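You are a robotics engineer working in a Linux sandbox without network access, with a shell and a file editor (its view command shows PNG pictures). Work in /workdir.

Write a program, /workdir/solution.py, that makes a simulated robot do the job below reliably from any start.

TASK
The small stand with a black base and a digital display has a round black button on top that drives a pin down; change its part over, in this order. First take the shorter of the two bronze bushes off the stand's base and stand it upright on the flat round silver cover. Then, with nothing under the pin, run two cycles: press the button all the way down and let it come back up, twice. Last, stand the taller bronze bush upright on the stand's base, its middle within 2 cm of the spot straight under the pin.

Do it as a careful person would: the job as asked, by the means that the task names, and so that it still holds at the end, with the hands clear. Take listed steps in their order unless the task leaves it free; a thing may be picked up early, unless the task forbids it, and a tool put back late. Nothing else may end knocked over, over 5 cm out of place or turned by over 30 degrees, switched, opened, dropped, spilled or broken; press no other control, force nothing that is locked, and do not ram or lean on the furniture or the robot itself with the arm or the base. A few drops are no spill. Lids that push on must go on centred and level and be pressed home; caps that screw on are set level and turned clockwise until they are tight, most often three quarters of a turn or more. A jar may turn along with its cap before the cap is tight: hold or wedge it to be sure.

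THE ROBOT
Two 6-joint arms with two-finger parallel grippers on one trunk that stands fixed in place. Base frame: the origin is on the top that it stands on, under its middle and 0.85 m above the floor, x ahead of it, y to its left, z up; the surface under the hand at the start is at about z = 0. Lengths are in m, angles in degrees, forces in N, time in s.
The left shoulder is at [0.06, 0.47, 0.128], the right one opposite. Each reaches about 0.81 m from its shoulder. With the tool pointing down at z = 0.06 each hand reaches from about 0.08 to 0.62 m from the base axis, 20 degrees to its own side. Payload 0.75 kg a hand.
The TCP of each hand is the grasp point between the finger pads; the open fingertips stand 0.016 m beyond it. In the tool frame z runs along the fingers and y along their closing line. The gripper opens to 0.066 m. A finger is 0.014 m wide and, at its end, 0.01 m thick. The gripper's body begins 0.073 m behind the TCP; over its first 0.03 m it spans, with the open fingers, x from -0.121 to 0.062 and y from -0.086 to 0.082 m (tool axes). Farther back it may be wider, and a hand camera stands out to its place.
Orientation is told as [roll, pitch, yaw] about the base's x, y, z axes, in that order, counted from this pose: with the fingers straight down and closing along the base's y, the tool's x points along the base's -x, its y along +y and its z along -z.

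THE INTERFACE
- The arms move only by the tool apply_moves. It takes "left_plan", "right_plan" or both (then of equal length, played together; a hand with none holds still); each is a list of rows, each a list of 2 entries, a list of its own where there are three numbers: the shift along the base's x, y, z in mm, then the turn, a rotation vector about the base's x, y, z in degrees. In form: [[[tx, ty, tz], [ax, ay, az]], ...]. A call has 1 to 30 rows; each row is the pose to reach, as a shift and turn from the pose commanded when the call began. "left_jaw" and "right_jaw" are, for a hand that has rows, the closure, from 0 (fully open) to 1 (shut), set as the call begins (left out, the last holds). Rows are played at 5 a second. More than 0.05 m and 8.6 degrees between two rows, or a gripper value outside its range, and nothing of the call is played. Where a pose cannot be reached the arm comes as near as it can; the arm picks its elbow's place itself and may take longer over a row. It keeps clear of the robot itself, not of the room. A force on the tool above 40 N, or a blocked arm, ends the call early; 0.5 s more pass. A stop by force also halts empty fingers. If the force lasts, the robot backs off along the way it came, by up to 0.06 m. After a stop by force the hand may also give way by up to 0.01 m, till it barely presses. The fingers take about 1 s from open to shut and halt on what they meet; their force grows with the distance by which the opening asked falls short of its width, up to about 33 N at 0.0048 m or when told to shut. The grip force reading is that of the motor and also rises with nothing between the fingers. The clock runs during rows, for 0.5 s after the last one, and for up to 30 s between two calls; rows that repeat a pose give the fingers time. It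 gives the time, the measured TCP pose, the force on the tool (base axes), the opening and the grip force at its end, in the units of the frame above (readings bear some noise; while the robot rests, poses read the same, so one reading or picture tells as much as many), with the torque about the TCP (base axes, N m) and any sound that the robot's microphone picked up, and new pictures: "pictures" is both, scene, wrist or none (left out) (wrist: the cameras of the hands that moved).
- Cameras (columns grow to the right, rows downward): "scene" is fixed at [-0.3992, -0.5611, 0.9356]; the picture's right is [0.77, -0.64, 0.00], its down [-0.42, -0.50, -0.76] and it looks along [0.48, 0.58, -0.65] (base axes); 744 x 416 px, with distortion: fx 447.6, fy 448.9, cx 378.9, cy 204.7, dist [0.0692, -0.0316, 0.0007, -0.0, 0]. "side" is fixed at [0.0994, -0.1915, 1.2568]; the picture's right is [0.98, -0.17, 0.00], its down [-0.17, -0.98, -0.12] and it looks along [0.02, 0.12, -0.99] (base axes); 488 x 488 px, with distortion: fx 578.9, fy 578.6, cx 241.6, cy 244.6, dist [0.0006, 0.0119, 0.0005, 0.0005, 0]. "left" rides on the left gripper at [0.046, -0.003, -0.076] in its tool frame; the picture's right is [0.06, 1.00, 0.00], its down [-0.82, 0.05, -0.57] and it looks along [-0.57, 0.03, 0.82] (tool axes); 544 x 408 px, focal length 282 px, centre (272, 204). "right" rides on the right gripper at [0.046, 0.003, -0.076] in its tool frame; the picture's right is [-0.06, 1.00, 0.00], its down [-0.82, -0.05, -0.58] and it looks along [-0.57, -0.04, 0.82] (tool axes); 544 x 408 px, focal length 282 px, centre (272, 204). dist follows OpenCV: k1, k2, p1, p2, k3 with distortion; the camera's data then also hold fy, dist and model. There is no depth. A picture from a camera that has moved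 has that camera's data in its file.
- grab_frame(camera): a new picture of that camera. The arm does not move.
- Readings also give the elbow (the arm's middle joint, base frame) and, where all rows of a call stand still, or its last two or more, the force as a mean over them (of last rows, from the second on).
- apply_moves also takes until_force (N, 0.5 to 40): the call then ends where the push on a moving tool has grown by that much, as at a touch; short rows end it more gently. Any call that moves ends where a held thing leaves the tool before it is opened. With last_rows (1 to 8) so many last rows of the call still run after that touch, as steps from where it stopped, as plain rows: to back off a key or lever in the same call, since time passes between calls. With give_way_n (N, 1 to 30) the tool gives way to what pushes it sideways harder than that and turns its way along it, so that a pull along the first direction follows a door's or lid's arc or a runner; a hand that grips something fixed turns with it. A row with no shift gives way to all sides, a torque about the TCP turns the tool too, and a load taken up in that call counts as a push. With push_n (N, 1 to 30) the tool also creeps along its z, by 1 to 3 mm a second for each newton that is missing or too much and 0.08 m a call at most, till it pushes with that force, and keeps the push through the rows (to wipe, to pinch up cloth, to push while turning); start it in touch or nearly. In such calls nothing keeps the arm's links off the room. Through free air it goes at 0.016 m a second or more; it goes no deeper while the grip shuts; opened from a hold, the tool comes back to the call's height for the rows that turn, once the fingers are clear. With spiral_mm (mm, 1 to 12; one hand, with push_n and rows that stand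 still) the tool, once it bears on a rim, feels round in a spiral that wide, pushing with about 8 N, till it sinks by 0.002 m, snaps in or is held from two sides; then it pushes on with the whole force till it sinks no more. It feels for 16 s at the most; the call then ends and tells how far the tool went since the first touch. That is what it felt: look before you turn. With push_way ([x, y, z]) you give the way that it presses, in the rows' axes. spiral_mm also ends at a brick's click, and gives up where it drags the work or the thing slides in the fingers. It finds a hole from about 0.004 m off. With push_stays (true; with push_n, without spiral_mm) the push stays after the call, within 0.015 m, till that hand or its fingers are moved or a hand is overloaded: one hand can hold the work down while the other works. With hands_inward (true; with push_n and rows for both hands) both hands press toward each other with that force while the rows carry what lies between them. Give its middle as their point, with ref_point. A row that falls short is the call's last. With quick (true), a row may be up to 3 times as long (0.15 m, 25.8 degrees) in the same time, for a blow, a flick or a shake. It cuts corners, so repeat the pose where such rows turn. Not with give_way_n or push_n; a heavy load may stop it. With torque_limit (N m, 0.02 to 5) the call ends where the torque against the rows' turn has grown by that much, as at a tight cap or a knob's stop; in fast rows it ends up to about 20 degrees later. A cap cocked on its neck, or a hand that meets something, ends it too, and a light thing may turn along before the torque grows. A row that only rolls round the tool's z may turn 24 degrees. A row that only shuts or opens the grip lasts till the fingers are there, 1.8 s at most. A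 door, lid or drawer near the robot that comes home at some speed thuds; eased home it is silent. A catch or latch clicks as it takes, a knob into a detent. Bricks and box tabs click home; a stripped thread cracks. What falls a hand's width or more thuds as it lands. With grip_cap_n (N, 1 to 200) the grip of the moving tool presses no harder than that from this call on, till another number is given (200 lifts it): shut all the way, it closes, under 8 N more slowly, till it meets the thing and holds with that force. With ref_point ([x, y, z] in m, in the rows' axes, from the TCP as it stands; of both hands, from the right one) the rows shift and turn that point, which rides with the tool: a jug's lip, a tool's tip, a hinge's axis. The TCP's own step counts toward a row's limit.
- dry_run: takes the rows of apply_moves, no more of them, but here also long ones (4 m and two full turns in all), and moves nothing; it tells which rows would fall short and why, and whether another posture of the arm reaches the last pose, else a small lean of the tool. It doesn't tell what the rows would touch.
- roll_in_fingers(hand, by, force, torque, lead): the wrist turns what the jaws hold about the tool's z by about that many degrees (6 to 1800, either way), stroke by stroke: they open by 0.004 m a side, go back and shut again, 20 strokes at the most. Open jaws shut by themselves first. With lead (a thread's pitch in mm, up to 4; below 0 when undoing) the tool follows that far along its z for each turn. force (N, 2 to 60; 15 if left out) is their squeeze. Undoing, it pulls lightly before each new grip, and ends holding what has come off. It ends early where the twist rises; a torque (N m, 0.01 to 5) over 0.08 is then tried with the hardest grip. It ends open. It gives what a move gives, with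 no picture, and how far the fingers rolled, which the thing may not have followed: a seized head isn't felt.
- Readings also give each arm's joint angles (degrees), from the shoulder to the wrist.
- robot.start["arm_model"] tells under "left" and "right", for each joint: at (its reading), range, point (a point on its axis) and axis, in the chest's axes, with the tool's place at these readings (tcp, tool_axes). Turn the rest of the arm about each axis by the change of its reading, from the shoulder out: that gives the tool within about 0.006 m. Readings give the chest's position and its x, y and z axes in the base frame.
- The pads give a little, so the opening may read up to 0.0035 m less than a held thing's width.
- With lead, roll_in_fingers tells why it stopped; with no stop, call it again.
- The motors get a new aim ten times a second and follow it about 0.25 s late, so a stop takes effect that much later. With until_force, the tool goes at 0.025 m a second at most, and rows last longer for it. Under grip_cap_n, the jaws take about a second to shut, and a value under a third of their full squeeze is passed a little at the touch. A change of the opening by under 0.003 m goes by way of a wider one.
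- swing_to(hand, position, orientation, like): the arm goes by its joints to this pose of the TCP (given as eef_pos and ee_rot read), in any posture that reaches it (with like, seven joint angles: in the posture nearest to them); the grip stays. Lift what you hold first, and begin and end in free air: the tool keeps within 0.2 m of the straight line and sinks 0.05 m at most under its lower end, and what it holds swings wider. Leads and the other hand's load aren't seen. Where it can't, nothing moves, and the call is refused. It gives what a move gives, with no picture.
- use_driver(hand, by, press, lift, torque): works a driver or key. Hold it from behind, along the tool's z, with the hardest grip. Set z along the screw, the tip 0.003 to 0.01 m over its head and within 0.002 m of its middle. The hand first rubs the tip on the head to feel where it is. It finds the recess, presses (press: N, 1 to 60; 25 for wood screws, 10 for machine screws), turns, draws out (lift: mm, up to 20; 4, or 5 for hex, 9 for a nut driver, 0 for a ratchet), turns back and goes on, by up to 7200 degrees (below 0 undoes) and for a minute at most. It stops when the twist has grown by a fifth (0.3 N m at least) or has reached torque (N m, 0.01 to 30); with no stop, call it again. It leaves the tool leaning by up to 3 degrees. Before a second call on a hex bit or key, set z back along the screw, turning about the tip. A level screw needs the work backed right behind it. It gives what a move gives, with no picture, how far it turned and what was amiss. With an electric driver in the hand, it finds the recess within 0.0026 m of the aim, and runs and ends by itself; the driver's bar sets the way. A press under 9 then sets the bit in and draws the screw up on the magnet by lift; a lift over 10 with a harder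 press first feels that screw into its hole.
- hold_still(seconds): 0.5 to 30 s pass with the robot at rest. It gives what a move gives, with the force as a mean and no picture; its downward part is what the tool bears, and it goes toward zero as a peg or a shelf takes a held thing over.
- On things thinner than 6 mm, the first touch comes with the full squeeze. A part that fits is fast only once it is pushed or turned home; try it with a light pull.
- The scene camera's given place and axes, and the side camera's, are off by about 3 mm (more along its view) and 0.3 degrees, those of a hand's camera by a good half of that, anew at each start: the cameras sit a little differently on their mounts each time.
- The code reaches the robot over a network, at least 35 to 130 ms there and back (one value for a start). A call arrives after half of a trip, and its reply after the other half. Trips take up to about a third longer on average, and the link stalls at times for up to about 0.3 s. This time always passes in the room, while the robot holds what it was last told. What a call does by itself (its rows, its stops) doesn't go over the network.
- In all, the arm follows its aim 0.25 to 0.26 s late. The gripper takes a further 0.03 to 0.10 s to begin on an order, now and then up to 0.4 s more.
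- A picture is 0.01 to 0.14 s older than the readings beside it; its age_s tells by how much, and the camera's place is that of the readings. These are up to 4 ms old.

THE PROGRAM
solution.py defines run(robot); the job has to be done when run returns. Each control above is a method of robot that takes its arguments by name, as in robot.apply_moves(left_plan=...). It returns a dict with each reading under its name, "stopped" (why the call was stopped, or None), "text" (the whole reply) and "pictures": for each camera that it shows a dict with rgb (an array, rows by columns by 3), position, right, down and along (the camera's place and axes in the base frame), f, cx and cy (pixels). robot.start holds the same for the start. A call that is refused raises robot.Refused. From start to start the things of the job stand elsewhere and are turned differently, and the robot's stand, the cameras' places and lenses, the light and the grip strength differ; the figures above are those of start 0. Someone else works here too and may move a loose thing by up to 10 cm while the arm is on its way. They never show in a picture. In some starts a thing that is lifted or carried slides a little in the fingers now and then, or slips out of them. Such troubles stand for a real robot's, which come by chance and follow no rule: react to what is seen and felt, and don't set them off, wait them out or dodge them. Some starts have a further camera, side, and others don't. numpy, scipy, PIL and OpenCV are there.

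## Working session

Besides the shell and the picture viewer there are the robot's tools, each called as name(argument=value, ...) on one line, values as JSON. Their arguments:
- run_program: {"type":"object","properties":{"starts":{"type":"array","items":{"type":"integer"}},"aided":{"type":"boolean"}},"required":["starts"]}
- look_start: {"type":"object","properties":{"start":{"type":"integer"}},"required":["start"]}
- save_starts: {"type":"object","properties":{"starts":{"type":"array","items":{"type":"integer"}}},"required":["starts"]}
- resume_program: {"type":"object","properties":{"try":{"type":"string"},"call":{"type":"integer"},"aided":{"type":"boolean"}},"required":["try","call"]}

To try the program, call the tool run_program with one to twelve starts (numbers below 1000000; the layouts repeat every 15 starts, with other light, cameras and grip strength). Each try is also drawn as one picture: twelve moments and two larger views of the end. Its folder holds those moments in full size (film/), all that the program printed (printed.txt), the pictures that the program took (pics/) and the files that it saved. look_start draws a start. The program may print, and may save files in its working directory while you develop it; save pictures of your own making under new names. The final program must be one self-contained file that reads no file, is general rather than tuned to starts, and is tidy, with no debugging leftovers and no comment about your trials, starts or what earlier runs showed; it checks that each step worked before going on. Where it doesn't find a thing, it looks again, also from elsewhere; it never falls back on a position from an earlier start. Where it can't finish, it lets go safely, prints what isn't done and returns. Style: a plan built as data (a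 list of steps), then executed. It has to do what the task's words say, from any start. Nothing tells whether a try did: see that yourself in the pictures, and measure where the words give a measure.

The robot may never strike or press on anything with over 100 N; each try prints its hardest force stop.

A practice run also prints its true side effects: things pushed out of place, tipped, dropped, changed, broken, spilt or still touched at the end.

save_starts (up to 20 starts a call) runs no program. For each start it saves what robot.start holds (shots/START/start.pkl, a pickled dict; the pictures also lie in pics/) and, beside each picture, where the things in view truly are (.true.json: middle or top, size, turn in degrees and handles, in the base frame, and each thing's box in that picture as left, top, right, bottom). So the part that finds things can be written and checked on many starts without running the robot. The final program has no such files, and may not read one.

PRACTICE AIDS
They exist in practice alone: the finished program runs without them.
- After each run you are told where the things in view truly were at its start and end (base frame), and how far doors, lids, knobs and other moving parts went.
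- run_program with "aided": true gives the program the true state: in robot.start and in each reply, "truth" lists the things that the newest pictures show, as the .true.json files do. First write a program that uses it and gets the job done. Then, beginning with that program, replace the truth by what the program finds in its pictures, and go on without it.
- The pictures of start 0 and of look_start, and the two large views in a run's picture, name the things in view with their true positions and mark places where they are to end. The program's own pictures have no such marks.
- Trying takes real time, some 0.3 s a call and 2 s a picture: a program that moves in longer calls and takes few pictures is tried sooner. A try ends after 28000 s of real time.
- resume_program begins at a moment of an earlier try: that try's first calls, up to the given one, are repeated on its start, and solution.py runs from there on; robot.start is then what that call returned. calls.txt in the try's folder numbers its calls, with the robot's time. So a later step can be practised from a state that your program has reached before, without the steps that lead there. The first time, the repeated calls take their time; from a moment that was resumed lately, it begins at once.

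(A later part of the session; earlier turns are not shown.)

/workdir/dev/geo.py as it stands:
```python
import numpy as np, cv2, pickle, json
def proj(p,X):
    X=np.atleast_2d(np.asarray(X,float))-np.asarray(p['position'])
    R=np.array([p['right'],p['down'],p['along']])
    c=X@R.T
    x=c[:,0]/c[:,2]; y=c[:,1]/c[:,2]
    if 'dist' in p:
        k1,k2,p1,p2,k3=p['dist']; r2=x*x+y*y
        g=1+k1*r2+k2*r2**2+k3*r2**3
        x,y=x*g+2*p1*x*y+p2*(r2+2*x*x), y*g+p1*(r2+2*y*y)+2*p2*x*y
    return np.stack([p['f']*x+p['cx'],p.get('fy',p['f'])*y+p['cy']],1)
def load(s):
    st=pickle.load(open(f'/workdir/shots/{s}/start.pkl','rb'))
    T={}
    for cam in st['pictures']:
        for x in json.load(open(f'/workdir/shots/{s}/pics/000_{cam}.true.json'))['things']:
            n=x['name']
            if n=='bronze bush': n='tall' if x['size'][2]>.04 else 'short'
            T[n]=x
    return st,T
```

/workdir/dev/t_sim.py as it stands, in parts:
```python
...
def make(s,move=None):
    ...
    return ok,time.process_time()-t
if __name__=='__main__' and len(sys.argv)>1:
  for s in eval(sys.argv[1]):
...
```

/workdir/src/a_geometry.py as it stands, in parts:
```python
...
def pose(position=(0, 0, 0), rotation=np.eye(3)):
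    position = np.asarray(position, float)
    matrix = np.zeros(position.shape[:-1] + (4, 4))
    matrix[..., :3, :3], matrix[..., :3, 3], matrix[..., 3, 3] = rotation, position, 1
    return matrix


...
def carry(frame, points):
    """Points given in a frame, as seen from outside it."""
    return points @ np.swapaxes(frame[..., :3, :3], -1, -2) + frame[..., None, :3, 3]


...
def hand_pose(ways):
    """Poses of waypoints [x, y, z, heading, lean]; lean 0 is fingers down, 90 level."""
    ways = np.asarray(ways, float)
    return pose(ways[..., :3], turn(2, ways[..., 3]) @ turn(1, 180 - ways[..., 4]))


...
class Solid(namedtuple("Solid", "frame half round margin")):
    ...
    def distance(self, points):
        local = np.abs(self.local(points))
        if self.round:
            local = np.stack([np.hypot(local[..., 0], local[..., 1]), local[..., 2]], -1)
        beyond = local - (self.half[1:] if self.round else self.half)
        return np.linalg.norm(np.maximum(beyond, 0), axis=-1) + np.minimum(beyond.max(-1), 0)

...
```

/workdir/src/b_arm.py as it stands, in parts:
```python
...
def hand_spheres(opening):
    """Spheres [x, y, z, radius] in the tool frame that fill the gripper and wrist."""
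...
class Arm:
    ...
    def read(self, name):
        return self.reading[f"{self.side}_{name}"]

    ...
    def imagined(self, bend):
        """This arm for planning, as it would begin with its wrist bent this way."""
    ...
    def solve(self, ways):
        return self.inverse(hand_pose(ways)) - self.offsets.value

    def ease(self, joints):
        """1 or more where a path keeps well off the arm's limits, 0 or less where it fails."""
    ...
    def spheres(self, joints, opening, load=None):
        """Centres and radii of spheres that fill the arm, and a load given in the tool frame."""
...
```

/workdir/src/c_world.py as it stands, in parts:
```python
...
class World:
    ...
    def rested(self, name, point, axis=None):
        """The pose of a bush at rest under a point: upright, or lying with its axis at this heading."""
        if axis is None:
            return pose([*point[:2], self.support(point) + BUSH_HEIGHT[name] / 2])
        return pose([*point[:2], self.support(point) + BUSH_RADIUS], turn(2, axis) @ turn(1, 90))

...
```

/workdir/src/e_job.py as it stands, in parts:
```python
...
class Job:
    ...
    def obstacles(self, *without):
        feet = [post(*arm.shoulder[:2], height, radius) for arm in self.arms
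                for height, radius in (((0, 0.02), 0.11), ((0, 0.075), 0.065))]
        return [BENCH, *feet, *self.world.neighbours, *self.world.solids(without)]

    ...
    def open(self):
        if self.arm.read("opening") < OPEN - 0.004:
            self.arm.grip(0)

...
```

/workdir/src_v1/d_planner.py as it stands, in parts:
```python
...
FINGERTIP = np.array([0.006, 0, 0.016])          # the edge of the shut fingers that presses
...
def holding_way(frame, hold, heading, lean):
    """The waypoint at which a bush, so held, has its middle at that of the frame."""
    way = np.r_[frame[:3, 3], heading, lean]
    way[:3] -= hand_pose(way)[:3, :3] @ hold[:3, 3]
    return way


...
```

run_program(starts=[2,9,14,3], aided=true)

```text
start 2: the program ran to its end; ended at 187 s after 28 calls; force stops 0; side effects: none; picture: runs/013_start2/film.png
truly, at the start (base frame, m): bronze bush middle [0.368, -0.14, 0.061], turned -90.0 degrees; bearing cover middle [0.093, -0.244, 0.006], turned 179.0 degrees; gauge plunger middle [0.371, -0.14, 0.203], slid to -0.0 (shut 0.0, open 0.07); bronze bush middle [0.173, -0.089, 0.025], turned 82.0 degrees; gauge table top [0.371, -0.14, 0.045], turned 180.0 degrees; metal ring middle [0.39, 0.325, 0.135], turned -100.0 degrees; metal ring middle [0.39, 0.65, 0.135], turned -86.0 degrees; twenty-eighth bench conveyor roller middle [0.39, 0.47, 0.044], turned to 0.0 degrees (shut 0.0, open 360.0); twenty-ninth bench conveyor roller middle [0.39, 0.424, 0.044], turned to -0.0 degrees (shut 0.0, open 360.0); twenty-seventh bench conveyor roller middle [0.39, 0.515, 0.044], turned to 0.0 degrees (shut 0.0, open 360.0); thirtieth bench conveyor roller middle [0.39, 0.378, 0.044], turned to -0.0 degrees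 (shut 0.0, open 360.0); twenty-sixth bench conveyor roller middle [0.39, 0.561, 0.044], turned to 0.0 degrees (shut 0.0, open 360.0); bench scale middle [0.41, -0.535, 0.03], turned -90.0 degrees; tare button middle [0.245, -0.61, 0.042], slid to -0.0 (shut 0.0, open 0.002); thirty-first bench conveyor roller middle [0.39, 0.332, 0.044], turned to -0.0 degrees (shut 0.0, open 360.0); twenty-fifth bench conveyor roller middle [0.39, 0.607, 0.044], turned to 0.0 degrees (shut 0.0, open 360.0)
truly, at the end (base frame, m): bronze bush middle [0.416, -0.117, 0.061], turned -91.0 degrees; bearing cover middle [0.093, -0.244, 0.006], turned 179.0 degrees; gauge plunger middle [0.371, -0.14, 0.203], slid to -0.0 (shut 0.0, open 0.07); bronze bush middle [0.173, -0.089, 0.025], turned 82.0 degrees; gauge table top [0.371, -0.14, 0.045], turned 180.0 degrees; metal ring middle [0.39, 0.325, 0.135], turned -100.0 degrees; metal ring middle [0.39, 0.65, 0.135], turned -86.0 degrees; twenty-eighth bench conveyor roller middle [0.39, 0.47, 0.044], turned to 0.0 degrees (shut 0.0, open 360.0); twenty-ninth bench conveyor roller middle [0.39, 0.424, 0.044], turned to -0.0 degrees (shut 0.0, open 360.0); twenty-seventh bench conveyor roller middle [0.39, 0.515, 0.044], turned to 0.0 degrees (shut 0.0, open 360.0); thirtieth bench conveyor roller middle [0.39, 0.378, 0.044], turned to -0.0 degrees (shut 0.0, open 360.0); twenty-sixth bench conveyor roller middle [0.39, 0.561, 0.044], turned to 0.0 degrees (shut 0.0, open 360.0); thirty-first bench conveyor roller middle [0.39, 0.332, 0.044], turned to -0.0 degrees (shut 0.0, open 360.0); twenty-fifth bench conveyor roller middle [0.39, 0.607, 0.044], turned to 0.0 degrees (shut 0.0, open 360.0); thirty-second bench conveyor roller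 middle [0.39, 0.287, 0.044], turned to -0.0 degrees (shut 0.0, open 360.0); twenty-fourth bench conveyor roller middle [0.39, 0.653, 0.044], turned to 0.0 degrees (shut 0.0, open 360.0)
truly, parts that move: gauge plunger slides from 0 (shut) to 70 (open) mm: -0 at the start, -0 to -0 on the way, -0 at the end; twenty-eighth bench conveyor roller turns from 0 (shut) to 360 (open) degrees: 0 at the start, 0 to 0 on the way, 0 at the end; twenty-ninth bench conveyor roller turns from 0 (shut) to 360 (open) degrees: -0 at the start, -0 to -0 on the way, -0 at the end; twenty-seventh bench conveyor roller turns from 0 (shut) to 360 (open) degrees: 0 at the start, 0 to 0 on the way, 0 at the end; thirtieth bench conveyor roller turns from 0 (shut) to 360 (open) degrees: -0 at the start, -0 to -0 on the way, -0 at the end; twenty-sixth bench conveyor roller turns from 0 (shut) to 360 (open) degrees: 0 at the start, 0 to 0 on the way, 0 at the end; tare button slides from 0 (shut) to 2 (open) mm: -0 at the start, -0 to -0 on the way, -0 at the end; thirty-first bench conveyor roller turns from 0 (shut) to 360 (open) degrees: -0 at the start, -0 to -0 on the way, -0 at the end
Trouble: the shorter bush lies otherwise than planned
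Trouble: there is no way to take the shorter bush
Trouble: there is no way to take the shorter bush
Trouble: there is no way to take the shorter bush
Trouble: there is no way to take the shorter bush
Trouble: there is no way to take the shorter bush
Not done: stand the shorter bush on the cover; run the first cycle; run the second cycle; stand the taller bush under the pin; clear the hands and check both bushes

start 9: the program ran to its end; ended at 227 s after 49 calls; force stops 2, the hardest at 40 N; side effects: none; picture: runs/013_start9/film.png
truly, at the start (base frame, m): bronze bush middle [0.33, -0.17, 0.061], turned -90.0 degrees; bearing cover middle [0.088, -0.186, 0.006], turned 175.0 degrees; gauge plunger middle [0.333, -0.17, 0.203], slid to -0.0 (shut 0.0, open 0.07); bronze bush middle [0.127, -0.069, 0.025], turned -48.0 degrees; gauge table top [0.333, -0.17, 0.045], turned 180.0 degrees; metal ring middle [0.39, 0.55, 0.135], turned -86.0 degrees; twenty-sixth bench conveyor roller middle [0.39, 0.461, 0.044], turned to 0.0 degrees (shut 0.0, open 360.0); twenty-fifth bench conveyor roller middle [0.39, 0.507, 0.044], turned to 0.0 degrees (shut 0.0, open 360.0); twenty-seventh bench conveyor roller middle [0.39, 0.415, 0.044], turned to 0.0 degrees (shut 0.0, open 360.0); twenty-fourth bench conveyor roller middle [0.39, 0.553, 0.044], turned to 0.0 degrees (shut 0.0, open 360.0); twenty-eighth bench conveyor roller middle [0.39, 0.37, 0.044], turned to 0.0 degrees (shut 0.0, open 360.0); metal ring middle [0.39, 0.225, 0.135], turned -100.0 degrees; bench scale middle [0.372, -0.565, 0.03], turned -90.0 degrees; twenty-third bench conveyor roller middle [0.39, 0.598, 0.044], turned to 0.0 degrees (shut 0.0, open 360.0); twenty-ninth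 bench conveyor roller middle [0.39, 0.324, 0.044], turned to -0.0 degrees (shut 0.0, open 360.0); tare button middle [0.207, -0.64, 0.042], slid to -0.0 (shut 0.0, open 0.002)
truly, at the end (base frame, m): bronze bush middle [0.406, -0.168, 0.061], turned -74.0 degrees; bearing cover middle [0.088, -0.186, 0.006], turned 175.0 degrees; gauge plunger middle [0.335, -0.168, 0.203], slid to -0.0 (shut 0.0, open 0.07); bronze bush middle [0.127, -0.069, 0.025], turned -48.0 degrees; gauge table top [0.335, -0.168, 0.045], turned -179.0 degrees; metal ring middle [0.39, 0.55, 0.135], turned -86.0 degrees; twenty-sixth bench conveyor roller middle [0.39, 0.461, 0.044], turned to 0.0 degrees (shut 0.0, open 360.0); twenty-fifth bench conveyor roller middle [0.39, 0.507, 0.044], turned to 0.0 degrees (shut 0.0, open 360.0); twenty-seventh bench conveyor roller middle [0.39, 0.415, 0.044], turned to 0.0 degrees (shut 0.0, open 360.0); twenty-fourth bench conveyor roller middle [0.39, 0.553, 0.044], turned to 0.0 degrees (shut 0.0, open 360.0); twenty-eighth bench conveyor roller middle [0.39, 0.37, 0.044], turned to 0.0 degrees (shut 0.0, open 360.0); metal ring middle [0.39, 0.225, 0.135], turned -100.0 degrees; twenty-third bench conveyor roller middle [0.39, 0.598, 0.044], turned to 0.0 degrees (shut 0.0, open 360.0); twenty-ninth bench conveyor roller middle [0.39, 0.324, 0.044], turned to -0.0 degrees (shut 0.0, open 360.0); twenty-second bench conveyor roller middle [0.39, 0.644, 0.044], turned to 0.0 degrees (shut 0.0, open 360.0); thirtieth bench conveyor roller middle [0.39, 0.278, 0.044], turned to -0.0 degrees (shut 0.0, open 360.0)
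truly, parts that move: gauge plunger slides from 0 (shut) to 70 (open) mm: -0 at the start, -0 to -0 on the way, -0 at the end; twenty-sixth bench conveyor roller turns from 0 (shut) to 360 (open) degrees: 0 at the start, 0 to 0 on the way, 0 at the end; twenty-fifth bench conveyor roller turns from 0 (shut) to 360 (open) degrees: 0 at the start, 0 to 0 on the way, 0 at the end; twenty-seventh bench conveyor roller turns from 0 (shut) to 360 (open) degrees: 0 at the start, 0 to 0 on the way, 0 at the end; twenty-fourth bench conveyor roller turns from 0 (shut) to 360 (open) degrees: 0 at the start, 0 to 0 on the way, 0 at the end; twenty-eighth bench conveyor roller turns from 0 (shut) to 360 (open) degrees: 0 at the start, 0 to 0 on the way, 0 at the end; twenty-third bench conveyor roller turns from 0 (shut) to 360 (open) degrees: 0 at the start, 0 to 0 on the way, 0 at the end; twenty-ninth bench conveyor roller turns from 0 (shut) to 360 (open) degrees: -0 at the start, -0 to -0 on the way, -0 at the end
Trouble: the shorter bush lies otherwise than planned
Trouble: there is no room to take the shorter bush this way
Trouble: the right hand was stopped in row 9 (right hand): the force on the tool passed its limit at 40 N (the readings are from after the stop); the commanded pose is now the measured one
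Trouble: the right hand was stopped in row 9 (right hand): the force on the tool passed its limit at 40 N (the readings are from after the stop); the commanded pose is now the measured one
Trouble: there is no room to take the shorter bush this way
Trouble: there is no way to take the shorter bush
Not done: stand the shorter bush on the cover; run the first cycle; run the second cycle; stand the taller bush under the pin; clear the hands and check both bushes

start 14: the program ran to its end; ended at 210 s after 91 calls; force stops 0; side effects: none; picture: runs/013_start14/film.png
truly, at the start (base frame, m): bronze bush middle [0.33, -0.185, 0.061], turned -90.0 degrees; bearing cover middle [0.109, -0.218, 0.006], turned -134.0 degrees; gauge plunger middle [0.333, -0.185, 0.203], slid to -0.0 (shut 0.0, open 0.07); bronze bush middle [0.161, -0.061, 0.025], turned -112.0 degrees; gauge table top [0.333, -0.185, 0.045], turned 180.0 degrees; metal ring middle [0.39, 0.55, 0.135], turned -86.0 degrees; twenty-sixth bench conveyor roller middle [0.39, 0.461, 0.044], turned to 0.0 degrees (shut 0.0, open 360.0); twenty-fifth bench conveyor roller middle [0.39, 0.507, 0.044], turned to 0.0 degrees (shut 0.0, open 360.0); twenty-seventh bench conveyor roller middle [0.39, 0.415, 0.044], turned to 0.0 degrees (shut 0.0, open 360.0); twenty-fourth bench conveyor roller middle [0.39, 0.553, 0.044], turned to 0.0 degrees (shut 0.0, open 360.0); twenty-eighth bench conveyor roller middle [0.39, 0.37, 0.044], turned to 0.0 degrees (shut 0.0, open 360.0); metal ring middle [0.39, 0.225, 0.135], turned -100.0 degrees; bench scale middle [0.372, -0.58, 0.03], turned -90.0 degrees; twenty-third bench conveyor roller middle [0.39, 0.598, 0.044], turned to 0.0 degrees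 (shut 0.0, open 360.0); twenty-ninth bench conveyor roller middle [0.39, 0.324, 0.044], turned to -0.0 degrees (shut 0.0, open 360.0); twenty-second bench conveyor roller middle [0.39, 0.644, 0.044], turned to 0.0 degrees (shut 0.0, open 360.0)
truly, at the end (base frame, m): bronze bush middle [0.113, -0.218, 0.028], turned -81.0 degrees; bearing cover middle [0.109, -0.218, 0.006], turned -134.0 degrees; gauge plunger middle [0.333, -0.185, 0.203], slid to -0.0 (shut 0.0, open 0.07); bronze bush middle [0.161, -0.061, 0.025], turned -112.0 degrees; gauge table top [0.333, -0.185, 0.045], turned 180.0 degrees; metal ring middle [0.39, 0.55, 0.135], turned -86.0 degrees; twenty-sixth bench conveyor roller middle [0.39, 0.461, 0.044], turned to 0.0 degrees (shut 0.0, open 360.0); twenty-fifth bench conveyor roller middle [0.39, 0.507, 0.044], turned to 0.0 degrees (shut 0.0, open 360.0); twenty-seventh bench conveyor roller middle [0.39, 0.415, 0.044], turned to 0.0 degrees (shut 0.0, open 360.0); twenty-fourth bench conveyor roller middle [0.39, 0.553, 0.044], turned to 0.0 degrees (shut 0.0, open 360.0); twenty-eighth bench conveyor roller middle [0.39, 0.37, 0.044], turned to 0.0 degrees (shut 0.0, open 360.0); metal ring middle [0.39, 0.225, 0.135], turned -100.0 degrees; twenty-third bench conveyor roller middle [0.39, 0.598, 0.044], turned to 0.0 degrees (shut 0.0, open 360.0); twenty-ninth bench conveyor roller middle [0.39, 0.324, 0.044], turned to -0.0 degrees (shut 0.0, open 360.0); twenty-second bench conveyor roller middle [0.39, 0.644, 0.044], turned to 0.0 degrees (shut 0.0, open 360.0); thirtieth bench conveyor roller middle [0.39, 0.278, 0.044], turned to -0.0 degrees (shut 0.0, open 360.0)
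truly, parts that move: gauge plunger slides from 0 (shut) to 70 (open) mm: -0 at the start, -0 to 70 on the way, -0 at the end; twenty-sixth bench conveyor roller turns from 0 (shut) to 360 (open) degrees: 0 at the start, 0 to 0 on the way, 0 at the end; twenty-fifth bench conveyor roller turns from 0 (shut) to 360 (open) degrees: 0 at the start, 0 to 0 on the way, 0 at the end; twenty-seventh bench conveyor roller turns from 0 (shut) to 360 (open) degrees: 0 at the start, 0 to 0 on the way, 0 at the end; twenty-fourth bench conveyor roller turns from 0 (shut) to 360 (open) degrees: 0 at the start, 0 to 0 on the way, 0 at the end; twenty-eighth bench conveyor roller turns from 0 (shut) to 360 (open) degrees: 0 at the start, 0 to 0 on the way, 0 at the end; twenty-third bench conveyor roller turns from 0 (shut) to 360 (open) degrees: 0 at the start, 0 to 0 on the way, 0 at the end; twenty-ninth bench conveyor roller turns from 0 (shut) to 360 (open) degrees: -0 at the start, -0 to -0 on the way, -0 at the end
Done: stand the shorter bush on the cover
Done: run the first cycle
Done: run the second cycle
Trouble: there is no way to take the taller bush
Trouble: there is no way to take the taller bush
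Trouble: there is no way to take the taller bush
Trouble: there is no way to take the taller bush
Trouble: there is no way to take the taller bush
Trouble: there is no way to take the taller bush
Not done: stand the taller bush under the pin; clear the hands and check both bushes

start 3: the program ran to its end; ended at 199 s after 109 calls; force stops 0; side effects: none; picture: runs/013_start3/film.png
truly, at the start (base frame, m): bronze bush middle [0.33, -0.065, 0.061], turned -90.0 degrees; bearing cover middle [0.117, -0.171, 0.006], turned -9.0 degrees; gauge plunger middle [0.333, -0.065, 0.203], slid to -0.0 (shut 0.0, open 0.07); bronze bush middle [0.061, 0.137, 0.025], turned -2.0 degrees; gauge table top [0.333, -0.065, 0.045], turned 180.0 degrees; metal ring middle [0.39, 0.325, 0.135], turned -100.0 degrees; metal ring middle [0.39, 0.65, 0.135], turned -86.0 degrees; twenty-eighth bench conveyor roller middle [0.39, 0.47, 0.044], turned to 0.0 degrees (shut 0.0, open 360.0); twenty-seventh bench conveyor roller middle [0.39, 0.515, 0.044], turned to 0.0 degrees (shut 0.0, open 360.0); twenty-ninth bench conveyor roller middle [0.39, 0.424, 0.044], turned to -0.0 degrees (shut 0.0, open 360.0); bench scale middle [0.372, -0.46, 0.03], turned -90.0 degrees; tare button middle [0.207, -0.535, 0.042], slid to -0.0 (shut 0.0, open 0.002); twenty-sixth bench conveyor roller middle [0.39, 0.561, 0.044], turned to 0.0 degrees (shut 0.0, open 360.0); thirtieth bench conveyor roller middle [0.39, 0.378, 0.044], turned to -0.0 degrees (shut 0.0, open 360.0); twenty-fifth bench conveyor roller middle [0.39, 0.607, 0.044], turned to 0.0 degrees (shut 0.0, open 360.0); thirty-first bench conveyor roller middle [0.39, 0.332, 0.044], turned to -0.0 degrees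 (shut 0.0, open 360.0)
truly, at the end (base frame, m): bronze bush middle [0.118, -0.172, 0.028], turned -89.0 degrees; bearing cover middle [0.117, -0.171, 0.006], turned -10.0 degrees; gauge plunger middle [0.333, -0.065, 0.203], slid to -0.0 (shut 0.0, open 0.07); bronze bush middle [0.334, -0.067, 0.07], turned 8.0 degrees; gauge table top [0.333, -0.065, 0.045], turned -180.0 degrees; metal ring middle [0.39, 0.325, 0.135], turned -100.0 degrees; metal ring middle [0.39, 0.65, 0.135], turned -86.0 degrees; tare button middle [0.207, -0.535, 0.042], slid to -0.0 (shut 0.0, open 0.002); twenty-eighth bench conveyor roller middle [0.39, 0.47, 0.044], turned to 0.0 degrees (shut 0.0, open 360.0); twenty-seventh bench conveyor roller middle [0.39, 0.515, 0.044], turned to 0.0 degrees (shut 0.0, open 360.0); twenty-ninth bench conveyor roller middle [0.39, 0.424, 0.044], turned to -0.0 degrees (shut 0.0, open 360.0); twenty-sixth bench conveyor roller middle [0.39, 0.561, 0.044], turned to 0.0 degrees (shut 0.0, open 360.0); thirtieth bench conveyor roller middle [0.39, 0.378, 0.044], turned to -0.0 degrees (shut 0.0, open 360.0); bench scale middle [0.372, -0.46, 0.03], turned -90.0 degrees; twenty-fifth bench conveyor roller middle [0.39, 0.607, 0.044], turned to 0.0 degrees (shut 0.0, open 360.0)
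truly, parts that move: gauge plunger slides from 0 (shut) to 70 (open) mm: -0 at the start, -0 to 70 on the way, -0 at the end; twenty-eighth bench conveyor roller turns from 0 (shut) to 360 (open) degrees: 0 at the start, 0 to 0 on the way, 0 at the end; twenty-seventh bench conveyor roller turns from 0 (shut) to 360 (open) degrees: 0 at the start, 0 to 0 on the way, 0 at the end; twenty-ninth bench conveyor roller turns from 0 (shut) to 360 (open) degrees: -0 at the start, -0 to -0 on the way, -0 at the end; tare button slides from 0 (shut) to 2 (open) mm: -0 at the start, -0 to -0 on the way, -0 at the end; twenty-sixth bench conveyor roller turns from 0 (shut) to 360 (open) degrees: 0 at the start, 0 to 0 on the way, 0 at the end; thirtieth bench conveyor roller turns from 0 (shut) to 360 (open) degrees: -0 at the start, -0 to -0 on the way, -0 at the end; twenty-fifth bench conveyor roller turns from 0 (shut) to 360 (open) degrees: 0 at the start, 0 to 0 on the way, 0 at the end
Done: stand the shorter bush on the cover
Done: run the first cycle
Done: run the second cycle
Done: stand the taller bush under the pin
Done: clear the hands and check both bushes
```

```bash
cd /workdir; python3 dev/sum.py 013 e; grep -h "dry\|STOPPED\|REFUSED" runs/013_start14/log.txt | cut -c1-420 | head -8; echo; grep -v "fit.* F " runs/013_start9/log.txt | cut -c1-200 | sed -n 1,75p
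```

```text
013_start14 
  PICK short right h. l63. [3:st.87 sh.88(1,1,0)] [4:sh.81(2,2,0)] [5:sh.83(-0,3,0)] [6:sh.82(-0,3,0)] SLID4.0 
  PUT cover h. l63. [9:sh.86(2,-4,1) st.78 co.77(1,-1,0)] [10:sh.87(0,0,2) co.73(1,0,0)] [11:sh.87(0,1,0)] lowe.4 [12:st.62 sh.80(-0,-1,0) co.78(2,0,0)] [15:st.86] disp9.00 
  PRESS h. l5. lowe.1 [16:st.87] disp.98 [19:st.85] disp.99 
  PRESS h. l5. lowe.2 [20:st.86] disp.99 
  RECOVER <run_path>.Trouble: there is no way to take the taller bush 
  RECOVER <run_path>.Trouble: there is no way to take the taller bush 
  RECOVER <run_path>.Trouble: there is no way to take the taller bush 
  RECOVER <run_path>.Trouble: there is no way to take the taller bush 
  RECOVER <run_path>.Trouble: there is no way to take the taller bush 
  RECOVER <run_path>.Trouble: there is no way to take the taller bush
013_start2 
  PICK short right h. l63. [3:st.88 sh.90(-4,-1,0)] [4:sh.82(-17,-6,0)] 
  RECOVER <run_path>.Trouble: the shorter bush lies otherwise than planned 
  RECOVER <run_path>.Trouble: there is no way to take the shorter bush 
  RECOVER <run_path>.Trouble: there is no way to take the shorter bush 
  RECOVER <run_path>.Trouble: there is no way to take the shorter bush 
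  RECOVER <run_path>.Trouble: there is no way to take the shorter bush 
  RECOVER <run_path>.Trouble: there is no way to take the shorter bush
013_start3 
  PICK short right h. l63. [3:st.79 sh.86(2,-1,0)] [4:sh.76(4,-0,0)] [5:sh.79(1,-0,0)] [6:sh.83(1,1,-0)] SLID3.4 
  PUT cover h. l63. [9:sh.88(1,-2,-1) st.61 co.83(0,-2,0)] [10:sh.87(0,1,0) co.85(0,-1,0)] [11:sh.88(0,-0,0)] lowe.5 [12:st.68 sh.85(1,-1,0) co.79(0,-1,0)] [15:st.84] disp9.00 
  PRESS h1. l5. lowe3.3 [16:st.84] disp.99 [19:st.84] disp.98 
  PRESS h. l5. lowe2.7 [20:st.84] disp.99 
  PICK tall left h-2. l63. [23:st.58 ta.87(9,1,0)] [24:ta.91(9,1,0)] [25:ta.86(8,1,0)] [26:ta.82(8,2,-0)] 
  PUT stand h-1. l63. [29:ta.83(9,3,-0) st.79] [30:ta.83(-0,1,-0) st.88] [31:ta.82(-1,-1,-1)] lowe-.1 [32:st.89 ta.90(0,-1,0)]
013_start9 
  PICK short right h. l63. [3:st.87 sh.88(-1,-1,0)] [4:sh.82(-28,4,0)] 
  RECOVER <run_path>.Trouble: the shorter bush lies otherwise than planned 
  PICK short right h10. l63. [7:st.64 sh.74(-23,5,0)] 
  RECOVER <run_path>.Trouble: there is no room to take the shorter bush this way 
  PICK short right h9. l63. [10:st.65 sh.88(-24,6,0)] [11:sh.83(-24,6,0)] 
  RECOVER <run_path>.Trouble: the right hand was stopped in row 9 (right hand): the force on 
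  PICK short right h9. l63. [14:st.63 sh.84(-25,4,0)] [15:sh.82(-24,5,0)] 
  RECOVER <run_path>.Trouble: the right hand was stopped in row 9 (right hand): the force on 
  PICK short right h9. l63. [18:st.70 sh.88(-2,-2,0)] 
  RECOVER <run_path>.Trouble: there is no room to take the shorter bush this way 
  RECOVER <run_path>.Trouble: there is no way to take the shorter bush

SURVEY
pic 1 scene t=-1.0
pic 2 side t=-1.0
   places {'stand': array([ 0.332, -0.171,  0.   ]), 'cover': array([ 0.087, -0.187,  0.   ]), 'short': array([ 0.328, -0.171,  0.061]), 'tall': array([ 0.126, -0.069,  0.025])} lost set()
 swing r [ -0.7 -34.2  80.9   0.6 100.5  -0.4]
 swing r [100.9 -28.1 112.  106.1 -82.7 -97.6]
 may_go True
 go r [ 0.226 -0.171  0.118 -0.    53.   ] miss [-0.5 -1.5  0.7] F [-0.8, 1.7, 5.9] t=17.8
PICK short right [ 0.328 -0.171  0.066  0.    63.   ]
LOOK ('short',) {'arrived': True}
pic 3 right t=-1.0
   fit stand  W sc 0.87 seen 0.83 at [ 0.332 -0.171  0.   ] d [0. 0. 0.] tilt 0 step 1.5 ERR [-1.4 -0.9  0. ]
   fit short  W sc 0.88 seen 1.00 at [ 0.329 -0.171  0.061] d [ 1.  -0.3  0. ] tilt 0 step 0.2 ERR [-1.  -0.9  0. ]
   offsets [ 0.1  0.4 -0.4 -3.4  0.9 -0.8]
 go r [ 0.276 -0.171  0.093  0.    63.   ] miss [ 0.1  1.5 -0.2] F [-1.0, 3.5, 5.9] t=21.9
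LOOK ('short',) {}
pic 4 right t=-1.0
   fit short  W sc 0.28 seen 1.00 at [ 0.331 -0.168  0.061] d [2.1 3.3 0. ] tilt 0 step 1.0 ERR [-72.9   3.3   0. ]
   fit short  W sc 0.32 seen 1.00 at [ 0.341 -0.174  0.061] d [12.3 -3.2  0. ] tilt 0 step 2.0 ERR [-62.7  -3.2   0. ]
   fit short  W sc 0.82 seen 1.00 at [ 0.376 -0.167  0.061] d [46.9  3.8  0. ] tilt 0 step 6.3 ERR [-28.1   3.9   0. ]
   offsets [ 2.8  0.7  0.9 -4.2  0.1  1.4]
RECOVER <run_path>.Trouble: the shorter bush lies otherwise than planned
SURVEY
pic 5 scene t=-1.0
pic 6 side t=-1.0
   places {'stand': array([ 0.332, -0.171,  0.   ]), 'cover': array([ 0.087, -0.187,  0.   ]), 'short': array([ 0.376, -0.167,  0.061]), 'tall': array([ 0.126, -0.069,  0.025])} lost set()
 may_go True
 go r [  0.394  -0.268   0.118 100.     53.   ] miss [ 0.1 -1.4  0.5] F [-14.3, 0.5, -0.1] t=59.8
PICK short right [  0.376  -0.167   0.066 100.     63.   ]
LOOK ('short',) {'arrived': True}
pic 7 right t=-1.0
   fit stand  W sc 0.64 seen 0.48 at [ 0.332 -0.171  0.   ] d [0. 0. 0.] tilt 0 step 1.7 ERR [-1.4 -0.9  0. ]
   fit stand  W sc 0.56 seen 0.49 at [ 0.332 -0.171  0.   ] d [0. 0. 0.] tilt 0 step 1.8 ERR [-1.4 -0.9  0. ]
   fit stand  W sc 0.51 seen 0.48 at [ 0.332 -0.171  0.   ] d [0. 0. 0.] tilt 0 step 2.1 ERR [-1.4 -0.9  0. ]
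   fit short  W sc 0.74 seen 1.00 at [ 0.381 -0.166  0.061] d [4.8 1.2 0. ] tilt 0 step 0.9 ERR [-23.4   5.    0. ]
   fit short  W sc 0.64 seen 1.00 at [ 0.381 -0.166  0.061] d [4.8 0.9 0. ] tilt 0 step 1.0 ERR [-23.4   4.8   0. ]
   fit short  W sc 0.39 seen 1.00 at [ 0.381 -0.166  0.061] d [5.6 1.3 0. ] tilt 0 step 1.1 ERR [-22.5   5.1   0. ]
   offsets [ 3.2 -0.1  0.9 -3.1 -0.3  0.4]
RECOVER <run_path>.Trouble: there is no room to take the shorter bush this way
SURVEY
pic 8 scene t=-1.0
pic 9 side t=-1.0
   places {'stand': array([ 0.332, -0.171,  0.   ]), 'cover': array([ 0.087, -0.187,  0.   ]), 'short': array([ 0.381, -0.166,  0.061]), 'tall': array([ 0.126, -0.069,  0.025])} lost set()
 may_go True
 go r [ 0.381 -0.268  0.118 90.    53.   ] miss [ 1.1  1.2 -0.1] F [15.0, -1.4, -2.8] t=95.2
PICK short right [ 0.381 -0.166  0.066 90.    63.   ]
LOOK ('short',) {'arrived': True}
pic 10 right t=-1.0
   fit stand  W sc 0.64 seen 0.44 at [ 0.332 -0.171  0.   ] d [0. 0. 0.] tilt 0 step 3.6 ERR [-1.4 -0.9  0. ]
   fit stand  W sc 0.64 seen 0.44 at [ 0.332 -0.171  0.   ] d [0. 0. 0.] tilt 0 step 3.7 ERR [-1.4 -0.9  0. ]
   fit stand  W sc 0.65 seen 0.44 at [ 0.332 -0.171  0.   ] d [0. 0. 0.] tilt 0 step 3.7 ERR [-1.4 -0.9  0. ]
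   fit short  W sc 0.88 seen 1.00 at [ 0.38  -0.165  0.061] d [-0.4  0.6  0. ] tilt 0 step 0.3 ERR [-23.8   5.6   0. ]
   offsets [ 3.2 -0.3  1.1 -3.2 -0.   0.1]
 go r [ 0.38  -0.219  0.093 90.    63.   ] miss [-0.9 -0.7 -1.3] F [0.7, -1.8, 5.7] t=100.6
LOOK ('short',) {}
pic 11 right t=-1.0
   fit short  W sc 0.83 seen 1.00 at [ 0.38  -0.165  0.061] d [0.1 0.1 0. ] tilt 0 step 0.4 ERR [-23.7   5.7   0. ]
   offsets [ 3.2 -0.6  1.2 -3.3  0.2 -0.2]
 STOPPED stopped in row 9 (right hand): the force on the tool passed its limit at 40 N (the readings are from after the stop); the commanded pose is now the measured one time_s: 103.1 left_eef_pos: [0
RECOVER <run_path>.Trouble: the right hand was stopped in row 9 (right hand): the force on the tool passed its limit at 40 N (the readings are from after the stop); the commanded pose is now the measu
 go r [ 0.381 -0.272  0.144 90.593 62.859] miss [-3.1 -0.9 -0.9] F [-0.3, 1.2, -9.4] t=107.3
SURVEY
pic 12 scene t=-1.0
pic 13 side t=-1.0
   places {'stand': array([ 0.332, -0.171,  0.   ]), 'cover': array([ 0.087, -0.187,  0.   ]), 'short': array([ 0.38 , -0.165,  0.061]), 'tall': array([ 0.126, -0.069,  0.025])} lost set()
 may_go True
 go r [ 0.38  -0.268  0.118 90.    53.   ] miss [ 0.1 -0.8  1.1] F [-12.1, -3.7, 0.7] t=137.4
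PICK short right [ 0.38  -0.165  0.066 90.    63.   ]
LOOK ('short',) {'arrived': True}
pic 14 right t=-1.0
   fit stand  W sc 0.59 seen 0.44 at [ 0.332 -0.171  0.   ] d [0. 0. 0.] tilt 0 step 4.8 ERR [-3.4 -2.9  0. ]
   fit stand  W sc 0.63 seen 0.44 at [ 0.332 -0.171  0.   ] d [0. 0. 0.] tilt 0 step 5.3 ERR [-3.4 -2.9  0. ]
   fit stand  W sc 0.62 seen 0.44 at [ 0.332 -0.171  0.   ] d [0. 0. 0.] tilt 0 step 5.6 ERR [-3.4 -2.9  0. ]
   fit short  W sc 0.84 seen 1.00 at [ 0.381 -0.164  0.061] d [1.  1.5 0. ] tilt 0 step 0.1 ERR [-24.6   4.2   0. ]
   offsets [ 3.2 -0.7  1.3 -3.4  0.2 -0.2]
```

View /workdir/runs/013_start9/film.png

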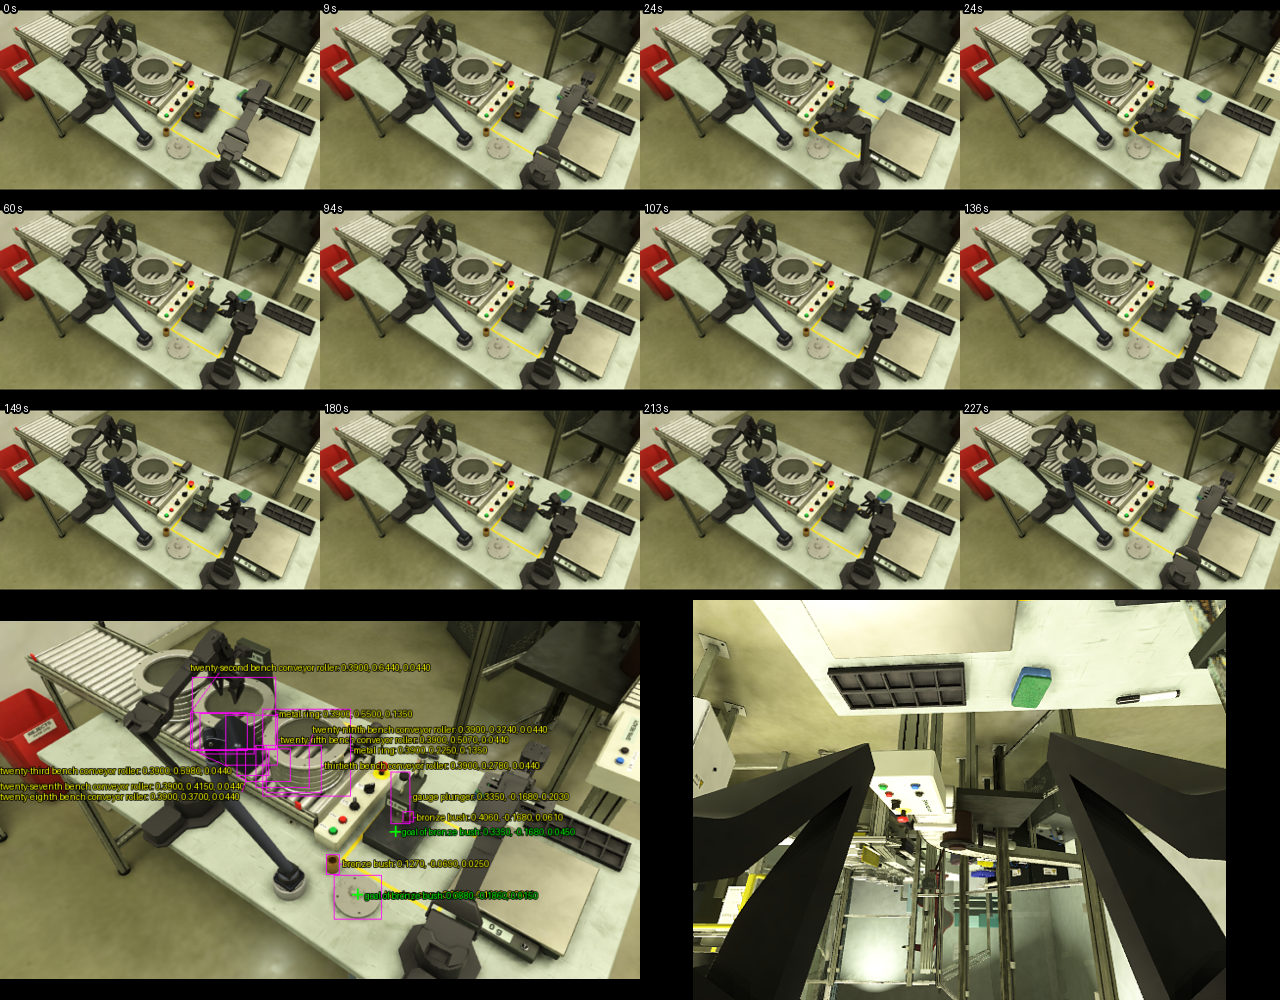

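```bash
cd /workdir; grep -h "fit short" runs/012_start2/log.txt | sed -n 1,14p | cut -c1-170; export OMP_NUM_THREADS=1; cat > dev/t_map.py <<'E'
exec(open('dev/t_sim.py').read().replace("if __name__=='__main__' and len(sys.argv)>1:","if 0:"))
def hold_of(lean,depth,h):
    height=max(h,0.011+(FINGERTIP[2]-depth)*np.cos(np.radians(lean)))
    return pose([0,0,depth])@np.linalg.inv(hand_pose([0,0,height-.016,0,lean]))
def best(j,p,opts,opening):
    S=j.obstacles('short'); fr=j.world.rested('short',p); res=(-99,)
    arms=[a.imagined(b) for b in(-1,1) for a in j.arms]
    for lean,depth,h in opts:
        hold=hold_of(lean,depth,h); H=np.arange(-180,180,10); ways=np.array([holding_way(fr,hold,x,lean) for x in H])
        P=hand_pose(ways); lane=np.stack([ways-np.c_[P[:,:3,2]*t,0*H,0*H] for t in(0,.02,.04,.06,.09)]+[ways+[0,0,.006,0,0]],1)
        hs=hand_spheres(opening); C=carry(hand_pose(lane),hs[:,:3])
        cl=np.min([(s.distance(C)-hs[:,3]).min((1,2)) for s in S],0)
        for i in np.argsort(-cl):
            if cl[i]<=res[0] or cl[i]<-.01: break
            for a in arms:
                q=a.solve(lane[i,:5])
                if a.ease(q)>.2:
                    c,r=a.spheres(q,opening); k=min(cl[i],min((s.distance(c)-r)[:,len(hs):].min()-.01 for s in S))
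                    if k>res[0]: res=(k,lean,H[i],a.side[0],a.bend)
    return res
s=int(sys.argv[1]); j=make(s); X=j.world.places['stand'][:3,3]
opts=eval(sys.argv[2]); opening=float(sys.argv[3]); print('start',s,opening)
for x in np.arange(.1,-.041,-.02):
    row=[]
    for y in np.arange(.06,-.061,-.02):
        if np.hypot(x-.124,y)<.036 or np.hypot(x+.003,y)>.105: row.append(' '*15); continue
        r=best(j,X+[x,y,0],opts,opening); row.append('%3.0f %3d/%-4d%s%+d '%(r[0]*1000,*r[1:]) if len(r)>1 else '      --       ')
    print('%4.0f'%(x*1000),' '.join(row))
E
O='[(l,.008,.025) for l in (66,63,59,55,50,45,38,30,20,10,0,-10,-20,-30,-38,-45,-50)]'
(python3 dev/t_map.py 9 "$O" .054 > /tmp/s1.txt; python3 dev/t_map.py 13 "$O" .054 >> /tmp/s1.txt) & (python3 dev/t_map.py 2 "$O" .054 > /tmp/s2.txt;  python3 dev/t_map.py 6 "$O" .054 >> /tmp/s2.txt); wait; cat /tmp/s1.txt /tmp/s2.txt
```

```text
   fit short  F sc 0.86 seen 1.00 at [ 0.359 -0.143  0.061] d [-1.3 -0.9  0. ] tilt 0 ERR [-8.6 -2.9  0. ]
   fit short  F sc 0.82 seen 0.60 at [ 0.367 -0.139  0.061] d [ 5.7 -0.1  0. ] tilt 0 ERR [-1.5  1.3  0. ]
   fit short  W sc 0.90 seen 1.00 at [ 0.363 -0.142  0.061] d [-0.  -0.9  0. ] tilt 0 corr [ 0.8 -0.   0.9  0.2 -0.3  0.3] ERR [-5.1 -1.7  0. ]
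   fit short  W sc 0.29 seen 1.00 at [ 0.365 -0.155  0.061] d [  2.5 -12.9   0. ] tilt 0 corr [ 3.5  8.8  1.1 -0.1  0.6 -0.3] ERR [-53.6  27.4   0. ]
   fit short  W sc 0.14 seen 0.70 at [0.417 0.008 0.016] d [10.1  0.1  0. ] tilt 0 corr [-2.   1.1 -0.9 -0.4 -0.3  0.4] ERR [ -1.9 190.  -45. ]
   fit short  W sc 0.06 seen 0.53 at [ 0.412 -0.016  0.019] d [  4.9 -23.5   0. ] tilt 90 corr [-2.2  0.4 -1.6 -0.1 -0.2  0.2] ERR [ -7.  166.4 -41.5]
   fit short  W sc 0.09 seen 0.57 at [ 0.402 -0.009  0.019] d [ -4.9 -16.7   0. ] tilt 90 corr [-1.2 -0.5  0.4 -0.2 -0.3 -0. ] ERR [-16.8 173.2 -41.5]
   fit short  W sc 0.11 seen 0.53 at [ 0.421 -0.008  0.019] d [ 13.8 -15.7   0. ] tilt 90 corr [ 0.5 -0.2 -0.1 -0.   0.2  0.1] ERR [  1.9 174.2 -41.5]
   fit short  W sc 0.09 seen 0.86 at [0.429 0.021 0.019] d [22.2 13.2  0. ] tilt 90 corr [ 2.3 -1.  -1.1  0.3  0.3 -0.4] ERR [ 10.3 203.1 -41.5]
   fit short  W sc 0.82 seen 1.00 at [ 0.415 -0.179  0.061] d [-24.3   4.3   0. ] tilt 0 corr [ 2.5 -1.1  1.7  0.3  0.1 -0.4] ERR [-4.2  2.7  0. ]
   fit short  F sc 0.83 seen 0.79 at [ 0.411 -0.185  0.061] d [-4.2 -5.2  0. ] tilt 0 ERR [-8.4 -2.5  0. ]
   fit short  F sc 0.52 seen 0.28 at [ 0.423 -0.184  0.061] d [ 7.9 -4.8  0. ] tilt 0 ERR [ 3.8 -2.2  0. ]
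   fit short  W sc 0.70 seen 1.00 at [ 0.392 -0.175  0.061] d [-22.8   3.9   0. ] tilt 0 corr [-11.6  -3.7  -6.4   3.1  -4.1   2.6] ERR [-27.    6.5   0. ]
   fit short  W sc 0.83 seen 1.00 at [ 0.394 -0.174  0.061] d [2.1 1.9 0. ] tilt 0 corr [ 2.3  1.4 -0.1  0.7  0.  -1.2] ERR [-24.8   8.4   0. ]
start 9 0.054
 100                                                                                                                
  80   4  45/-50 r+1    2  55/-40 r-1   -1  55/-50 r+1   -1  55/70  r-1   14  55/70  r-1   20  66/60  r-1   20  66/40  r-1 
  60   8  30/-70 l+1    8  45/-60 r+1    3  66/90  r-1   11  66/90  r-1   20  63/90  r-1   20  66/60  r-1   20  66/40  r-1 
  40   8  38/-50 l-1    3 -30/110 r+1    4  66/110 r-1   17  66/110 r-1   20  66/100 r-1   20  66/120 r-1   20  66/40  r-1 
  20  10 -30/130 r-1    4  66/-20 r-1    4  66/20  r-1   15  66/110 r-1   20  66/80  r-1   20  66/60  r-1   20  66/30  r-1 
  -0  13 -30/130 r-1   10  59/-20 r-1   11  66/-10 r-1   20  66/20  r-1   20  66/120 r-1   20  66/60  r-1   20  66/40  r-1 
 -20  15  50/0   r-1   19  55/-10 r-1   20  66/0   r-1   20  66/20  r-1   20  66/60  r-1   20  66/60  r-1   20  66/20  r-1 
 -40  20  66/20  r-1   20  66/20  r-1   20  66/20  r-1   20  66/60  r-1   20  66/-30 r-1   20  66/-30 r-1   20  66/-30 r-1 
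start 13 0.054
 100                                                                                                                
  80  -1 -10/70  l-1    5  30/-120l-1    2  30/-90 l-1   -1  55/70  r-1   14  55/70  r-1   20  66/60  r-1   20  66/40  r-1 
  60  -1 -10/70  l-1    6  30/-80 l-1    7  38/-110l-1   11  66/90  r-1   20  63/90  r-1   20  66/60  r-1   20  66/40  r-1 
  40  -1 -10/70  l-1    2  38/-70 l-1    4  66/110 r-1   17  66/110 r-1   20  66/100 r-1   20  66/120 r-1   20  66/40  r-1 
  20  -2  30/-50 l+1   -4 -38/130 l-1    4  66/20  r-1   15  66/110 r-1   20  66/80  r-1   20  66/60  r-1   20  66/30  r-1 
  -0  -2 -30/130 l-1    3  66/20  r-1    7  63/0   r-1   20  66/20  r-1   20  66/120 r-1   20  66/60  r-1   20  66/40  r-1 
 -20  -2 -30/130 l-1    7  63/20  r-1   17  66/20  r-1   20  66/20  r-1   20  66/60  r-1   20  66/60  r-1   20  66/20  r-1 
 -40   1  10/-100l+1   11  66/40  r-1   20  66/30  r-1   20  66/20  r-1   20  66/60  r-1   20  66/60  r-1   20  66/-30 l-1 
start 2 0.054
 100                                                                                                                
  80  17  38/-70 l-1   10  50/-60 l-1    6  55/-60 l-1   -1  55/70  r-1   14  55/70  r-1   20  66/60  r-1   20  66/40  r-1 
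  60  19  59/-40 l-1   15  45/-70 l-1    3  45/-80 l-1   11  66/90  r-1   20  63/90  r-1   20  66/60  r-1   20  66/40  r-1 
  40  19  55/-50 l-1   11  63/-50 l-1    4  66/110 r-1   17  66/110 r-1   20  66/100 r-1   20  66/120 r-1   20  66/40  r-1 
  20  19  59/-40 l-1   18  63/-50 l-1    9  66/-50 l-1   15  66/110 r-1   20  66/80  r-1   20  66/60  r-1   20  66/30  r-1 
  -0  20  66/-20 r-1   20  66/-30 r-1   20  63/-50 l-1   20  66/-30 r-1   20  66/120 r-1   20  66/60  r-1   20  66/40  r-1 
 -20  20  66/-10 r-1   20  66/-30 r-1   20  66/-30 r-1   20  66/-30 r-1   20  66/60  r-1   20  66/60  r-1   20  66/20  r-1 
 -40  20  66/20  r-1   20  66/-30 r-1   20  66/-30 r-1   20  66/-60 l-1   20  66/-30 r-1   20  66/-30 r-1   20  66/-30 r-1 
start 6 0.054
 100                                                                                                                
  80  -1 -10/70  l-1    4  38/-70 l-1    0  30/-90 l-1   -1  55/70  r-1   14  55/70  r-1   20  66/60  r-1   20  66/40  r-1 
  60  -1 -10/70  l-1    6  30/-80 l-1    7  38/-110l-1   11  66/90  r-1   20  63/90  r-1   20  66/60  r-1   20  66/40  r-1 
  40  -1 -10/70  l-1    2  38/-70 l-1    4  66/110 r-1   17  66/110 r-1   20  66/100 r-1   20  66/120 r-1   20  66/40  r-1 
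  20  -3 -10/100 l+1   -5  45/-140l-1    4  66/20  r-1   15  66/110 r-1   20  66/80  r-1   20  66/60  r-1   20  66/30  r-1 
  -0  -4 -20/50  l-1    3  66/20  r-1    6  66/20  r-1   20  66/20  r-1   20  66/120 r-1   20  66/60  r-1   20  66/40  r-1 
 -20  -4  30/-130l-1    5  59/20  r-1   17  66/20  r-1   20  66/40  r-1   20  66/60  r-1   20  66/60  r-1   20  66/20  r-1 
 -40   1  10/-100l-1    9  63/40  r-1   20  66/30  r-1   20  66/60  r-1   20  66/60  r-1   20  66/20  r-1   20  66/-30 l-1 
```

```bash
cd /workdir; cat dev/top.py | head -30; ls runs/00[4-9]*/pics | head -70 | tr '\n' ' '
```

```text
import sys; sys.path.insert(0,'dev')
from geo import *
def top(p,z,s=1000,xr=(-.2,.65),yr=(-.65,.65)):
    X,Y=np.meshgrid(np.arange(xr[1],xr[0],-1/s),np.arange(yr[1],yr[0],-1/s),indexing='ij')
    uv=proj(p,np.stack([X.ravel(),Y.ravel(),np.full(X.size,z)],1)).astype(np.float32).reshape(*X.shape,2)
    im=cv2.remap(p['rgb'][...,::-1],uv[...,0],uv[...,1],cv2.INTER_CUBIC)
    for g in np.arange(-.6,.7,.1):
        c=int((yr[1]-g)*s); r=int((xr[1]-g)*s)
        cv2.line(im,(c,0),(c,3000),(255,0,0),1); cv2.putText(im,'%.1f'%g,(c+2,12),0,.45,(0,0,255))
        cv2.line(im,(0,r),(3000,r),(255,0,0),1); cv2.putText(im,'%.1f'%g,(2,r-2),0,.45,(0,0,255))
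    return im
if __name__=='__main__':
    st,T=load(5); cv2.imwrite('dev/m1.png',top(st['pictures']['side'],0.05))
    # mast, on the plane y = 0
    out=[]
    for s,c in((7,'scene'),(21,'scene')):
        st,T=load(s); p=st['pictures'][c]
        Z,X=np.meshgrid(np.arange(.9,-.05,-.001),np.arange(-.4,.2,.001),indexing='ij')
        uv=proj(p,np.stack([X.ravel(),0*X.ravel(),Z.ravel()],1)).astype(np.float32).reshape(*X.shape,2)
        im=cv2.remap(p['rgb'][...,::-1],uv[...,0],uv[...,1],cv2.INTER_CUBIC)
        for g in np.arange(-.4,.9,.1):
            c=int((g+.4)*1000); r=int((.9-g)*1000)
            cv2.line(im,(c,0),(c,3000),(255,0,0),1); cv2.putText(im,'%.1f'%g,(c+2,12),0,.45,(0,0,255))
            cv2.line(im,(0,r),(3000,r),(255,0,0),1); cv2.putText(im,'%.1f'%g,(2,r-2),0,.45,(0,0,255))
        out.append(im)
    cv2.imwrite('dev/m2.png',np.hstack(out))
    for s in range(15):
        st,T=load(s); 
        t=json.load(open(f'shots/{s}/pics/000_left.true.json'))['things']+json.load(open(f'shots/{s}/pics/000_scene.true.json'))['things']
        rings=sorted({tuple(x['centre']) for x in t if x['name']=='metal ring'},key=lambda c:c[1])
runs/004_start0/pics: 000_left.json 000_left.png 000_right.json 000_right.png 000_scene.json 000_scene.png 000_side.json 000_side.png  runs/005_start12/pics: 000_left.json 000_left.png 000_right.json 000_right.png 000_scene.json 000_scene.png 000_side.json 000_side.png  runs/005_start4/pics: 000_left.json 000_left.png 000_right.json 000_right.png 000_scene.json 000_scene.png 000_side.json 000_side.png  runs/005_start8/pics: 000_left.json 000_left.png 000_right.json 000_right.png 000_scene.json 000_scene.png 000_side.json 000_side.png  runs/006_start1/pics: 000_left.json 000_left.png 000_right.json 000_right.png 000_scene.json 000_scene.png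 000_side.json 000_side.png  runs/007_start1/pics: 000_left.json 000_left.png 000_right.json 000_right.png 000_scene.json 000_scene.png 000_side.json 000_side.png  runs/008_start6/pics: 000_left.json 000_left.png 000_right.json 000_right.png 000_scene.json 000_scene.png 000_side.json 000_side.png  
```

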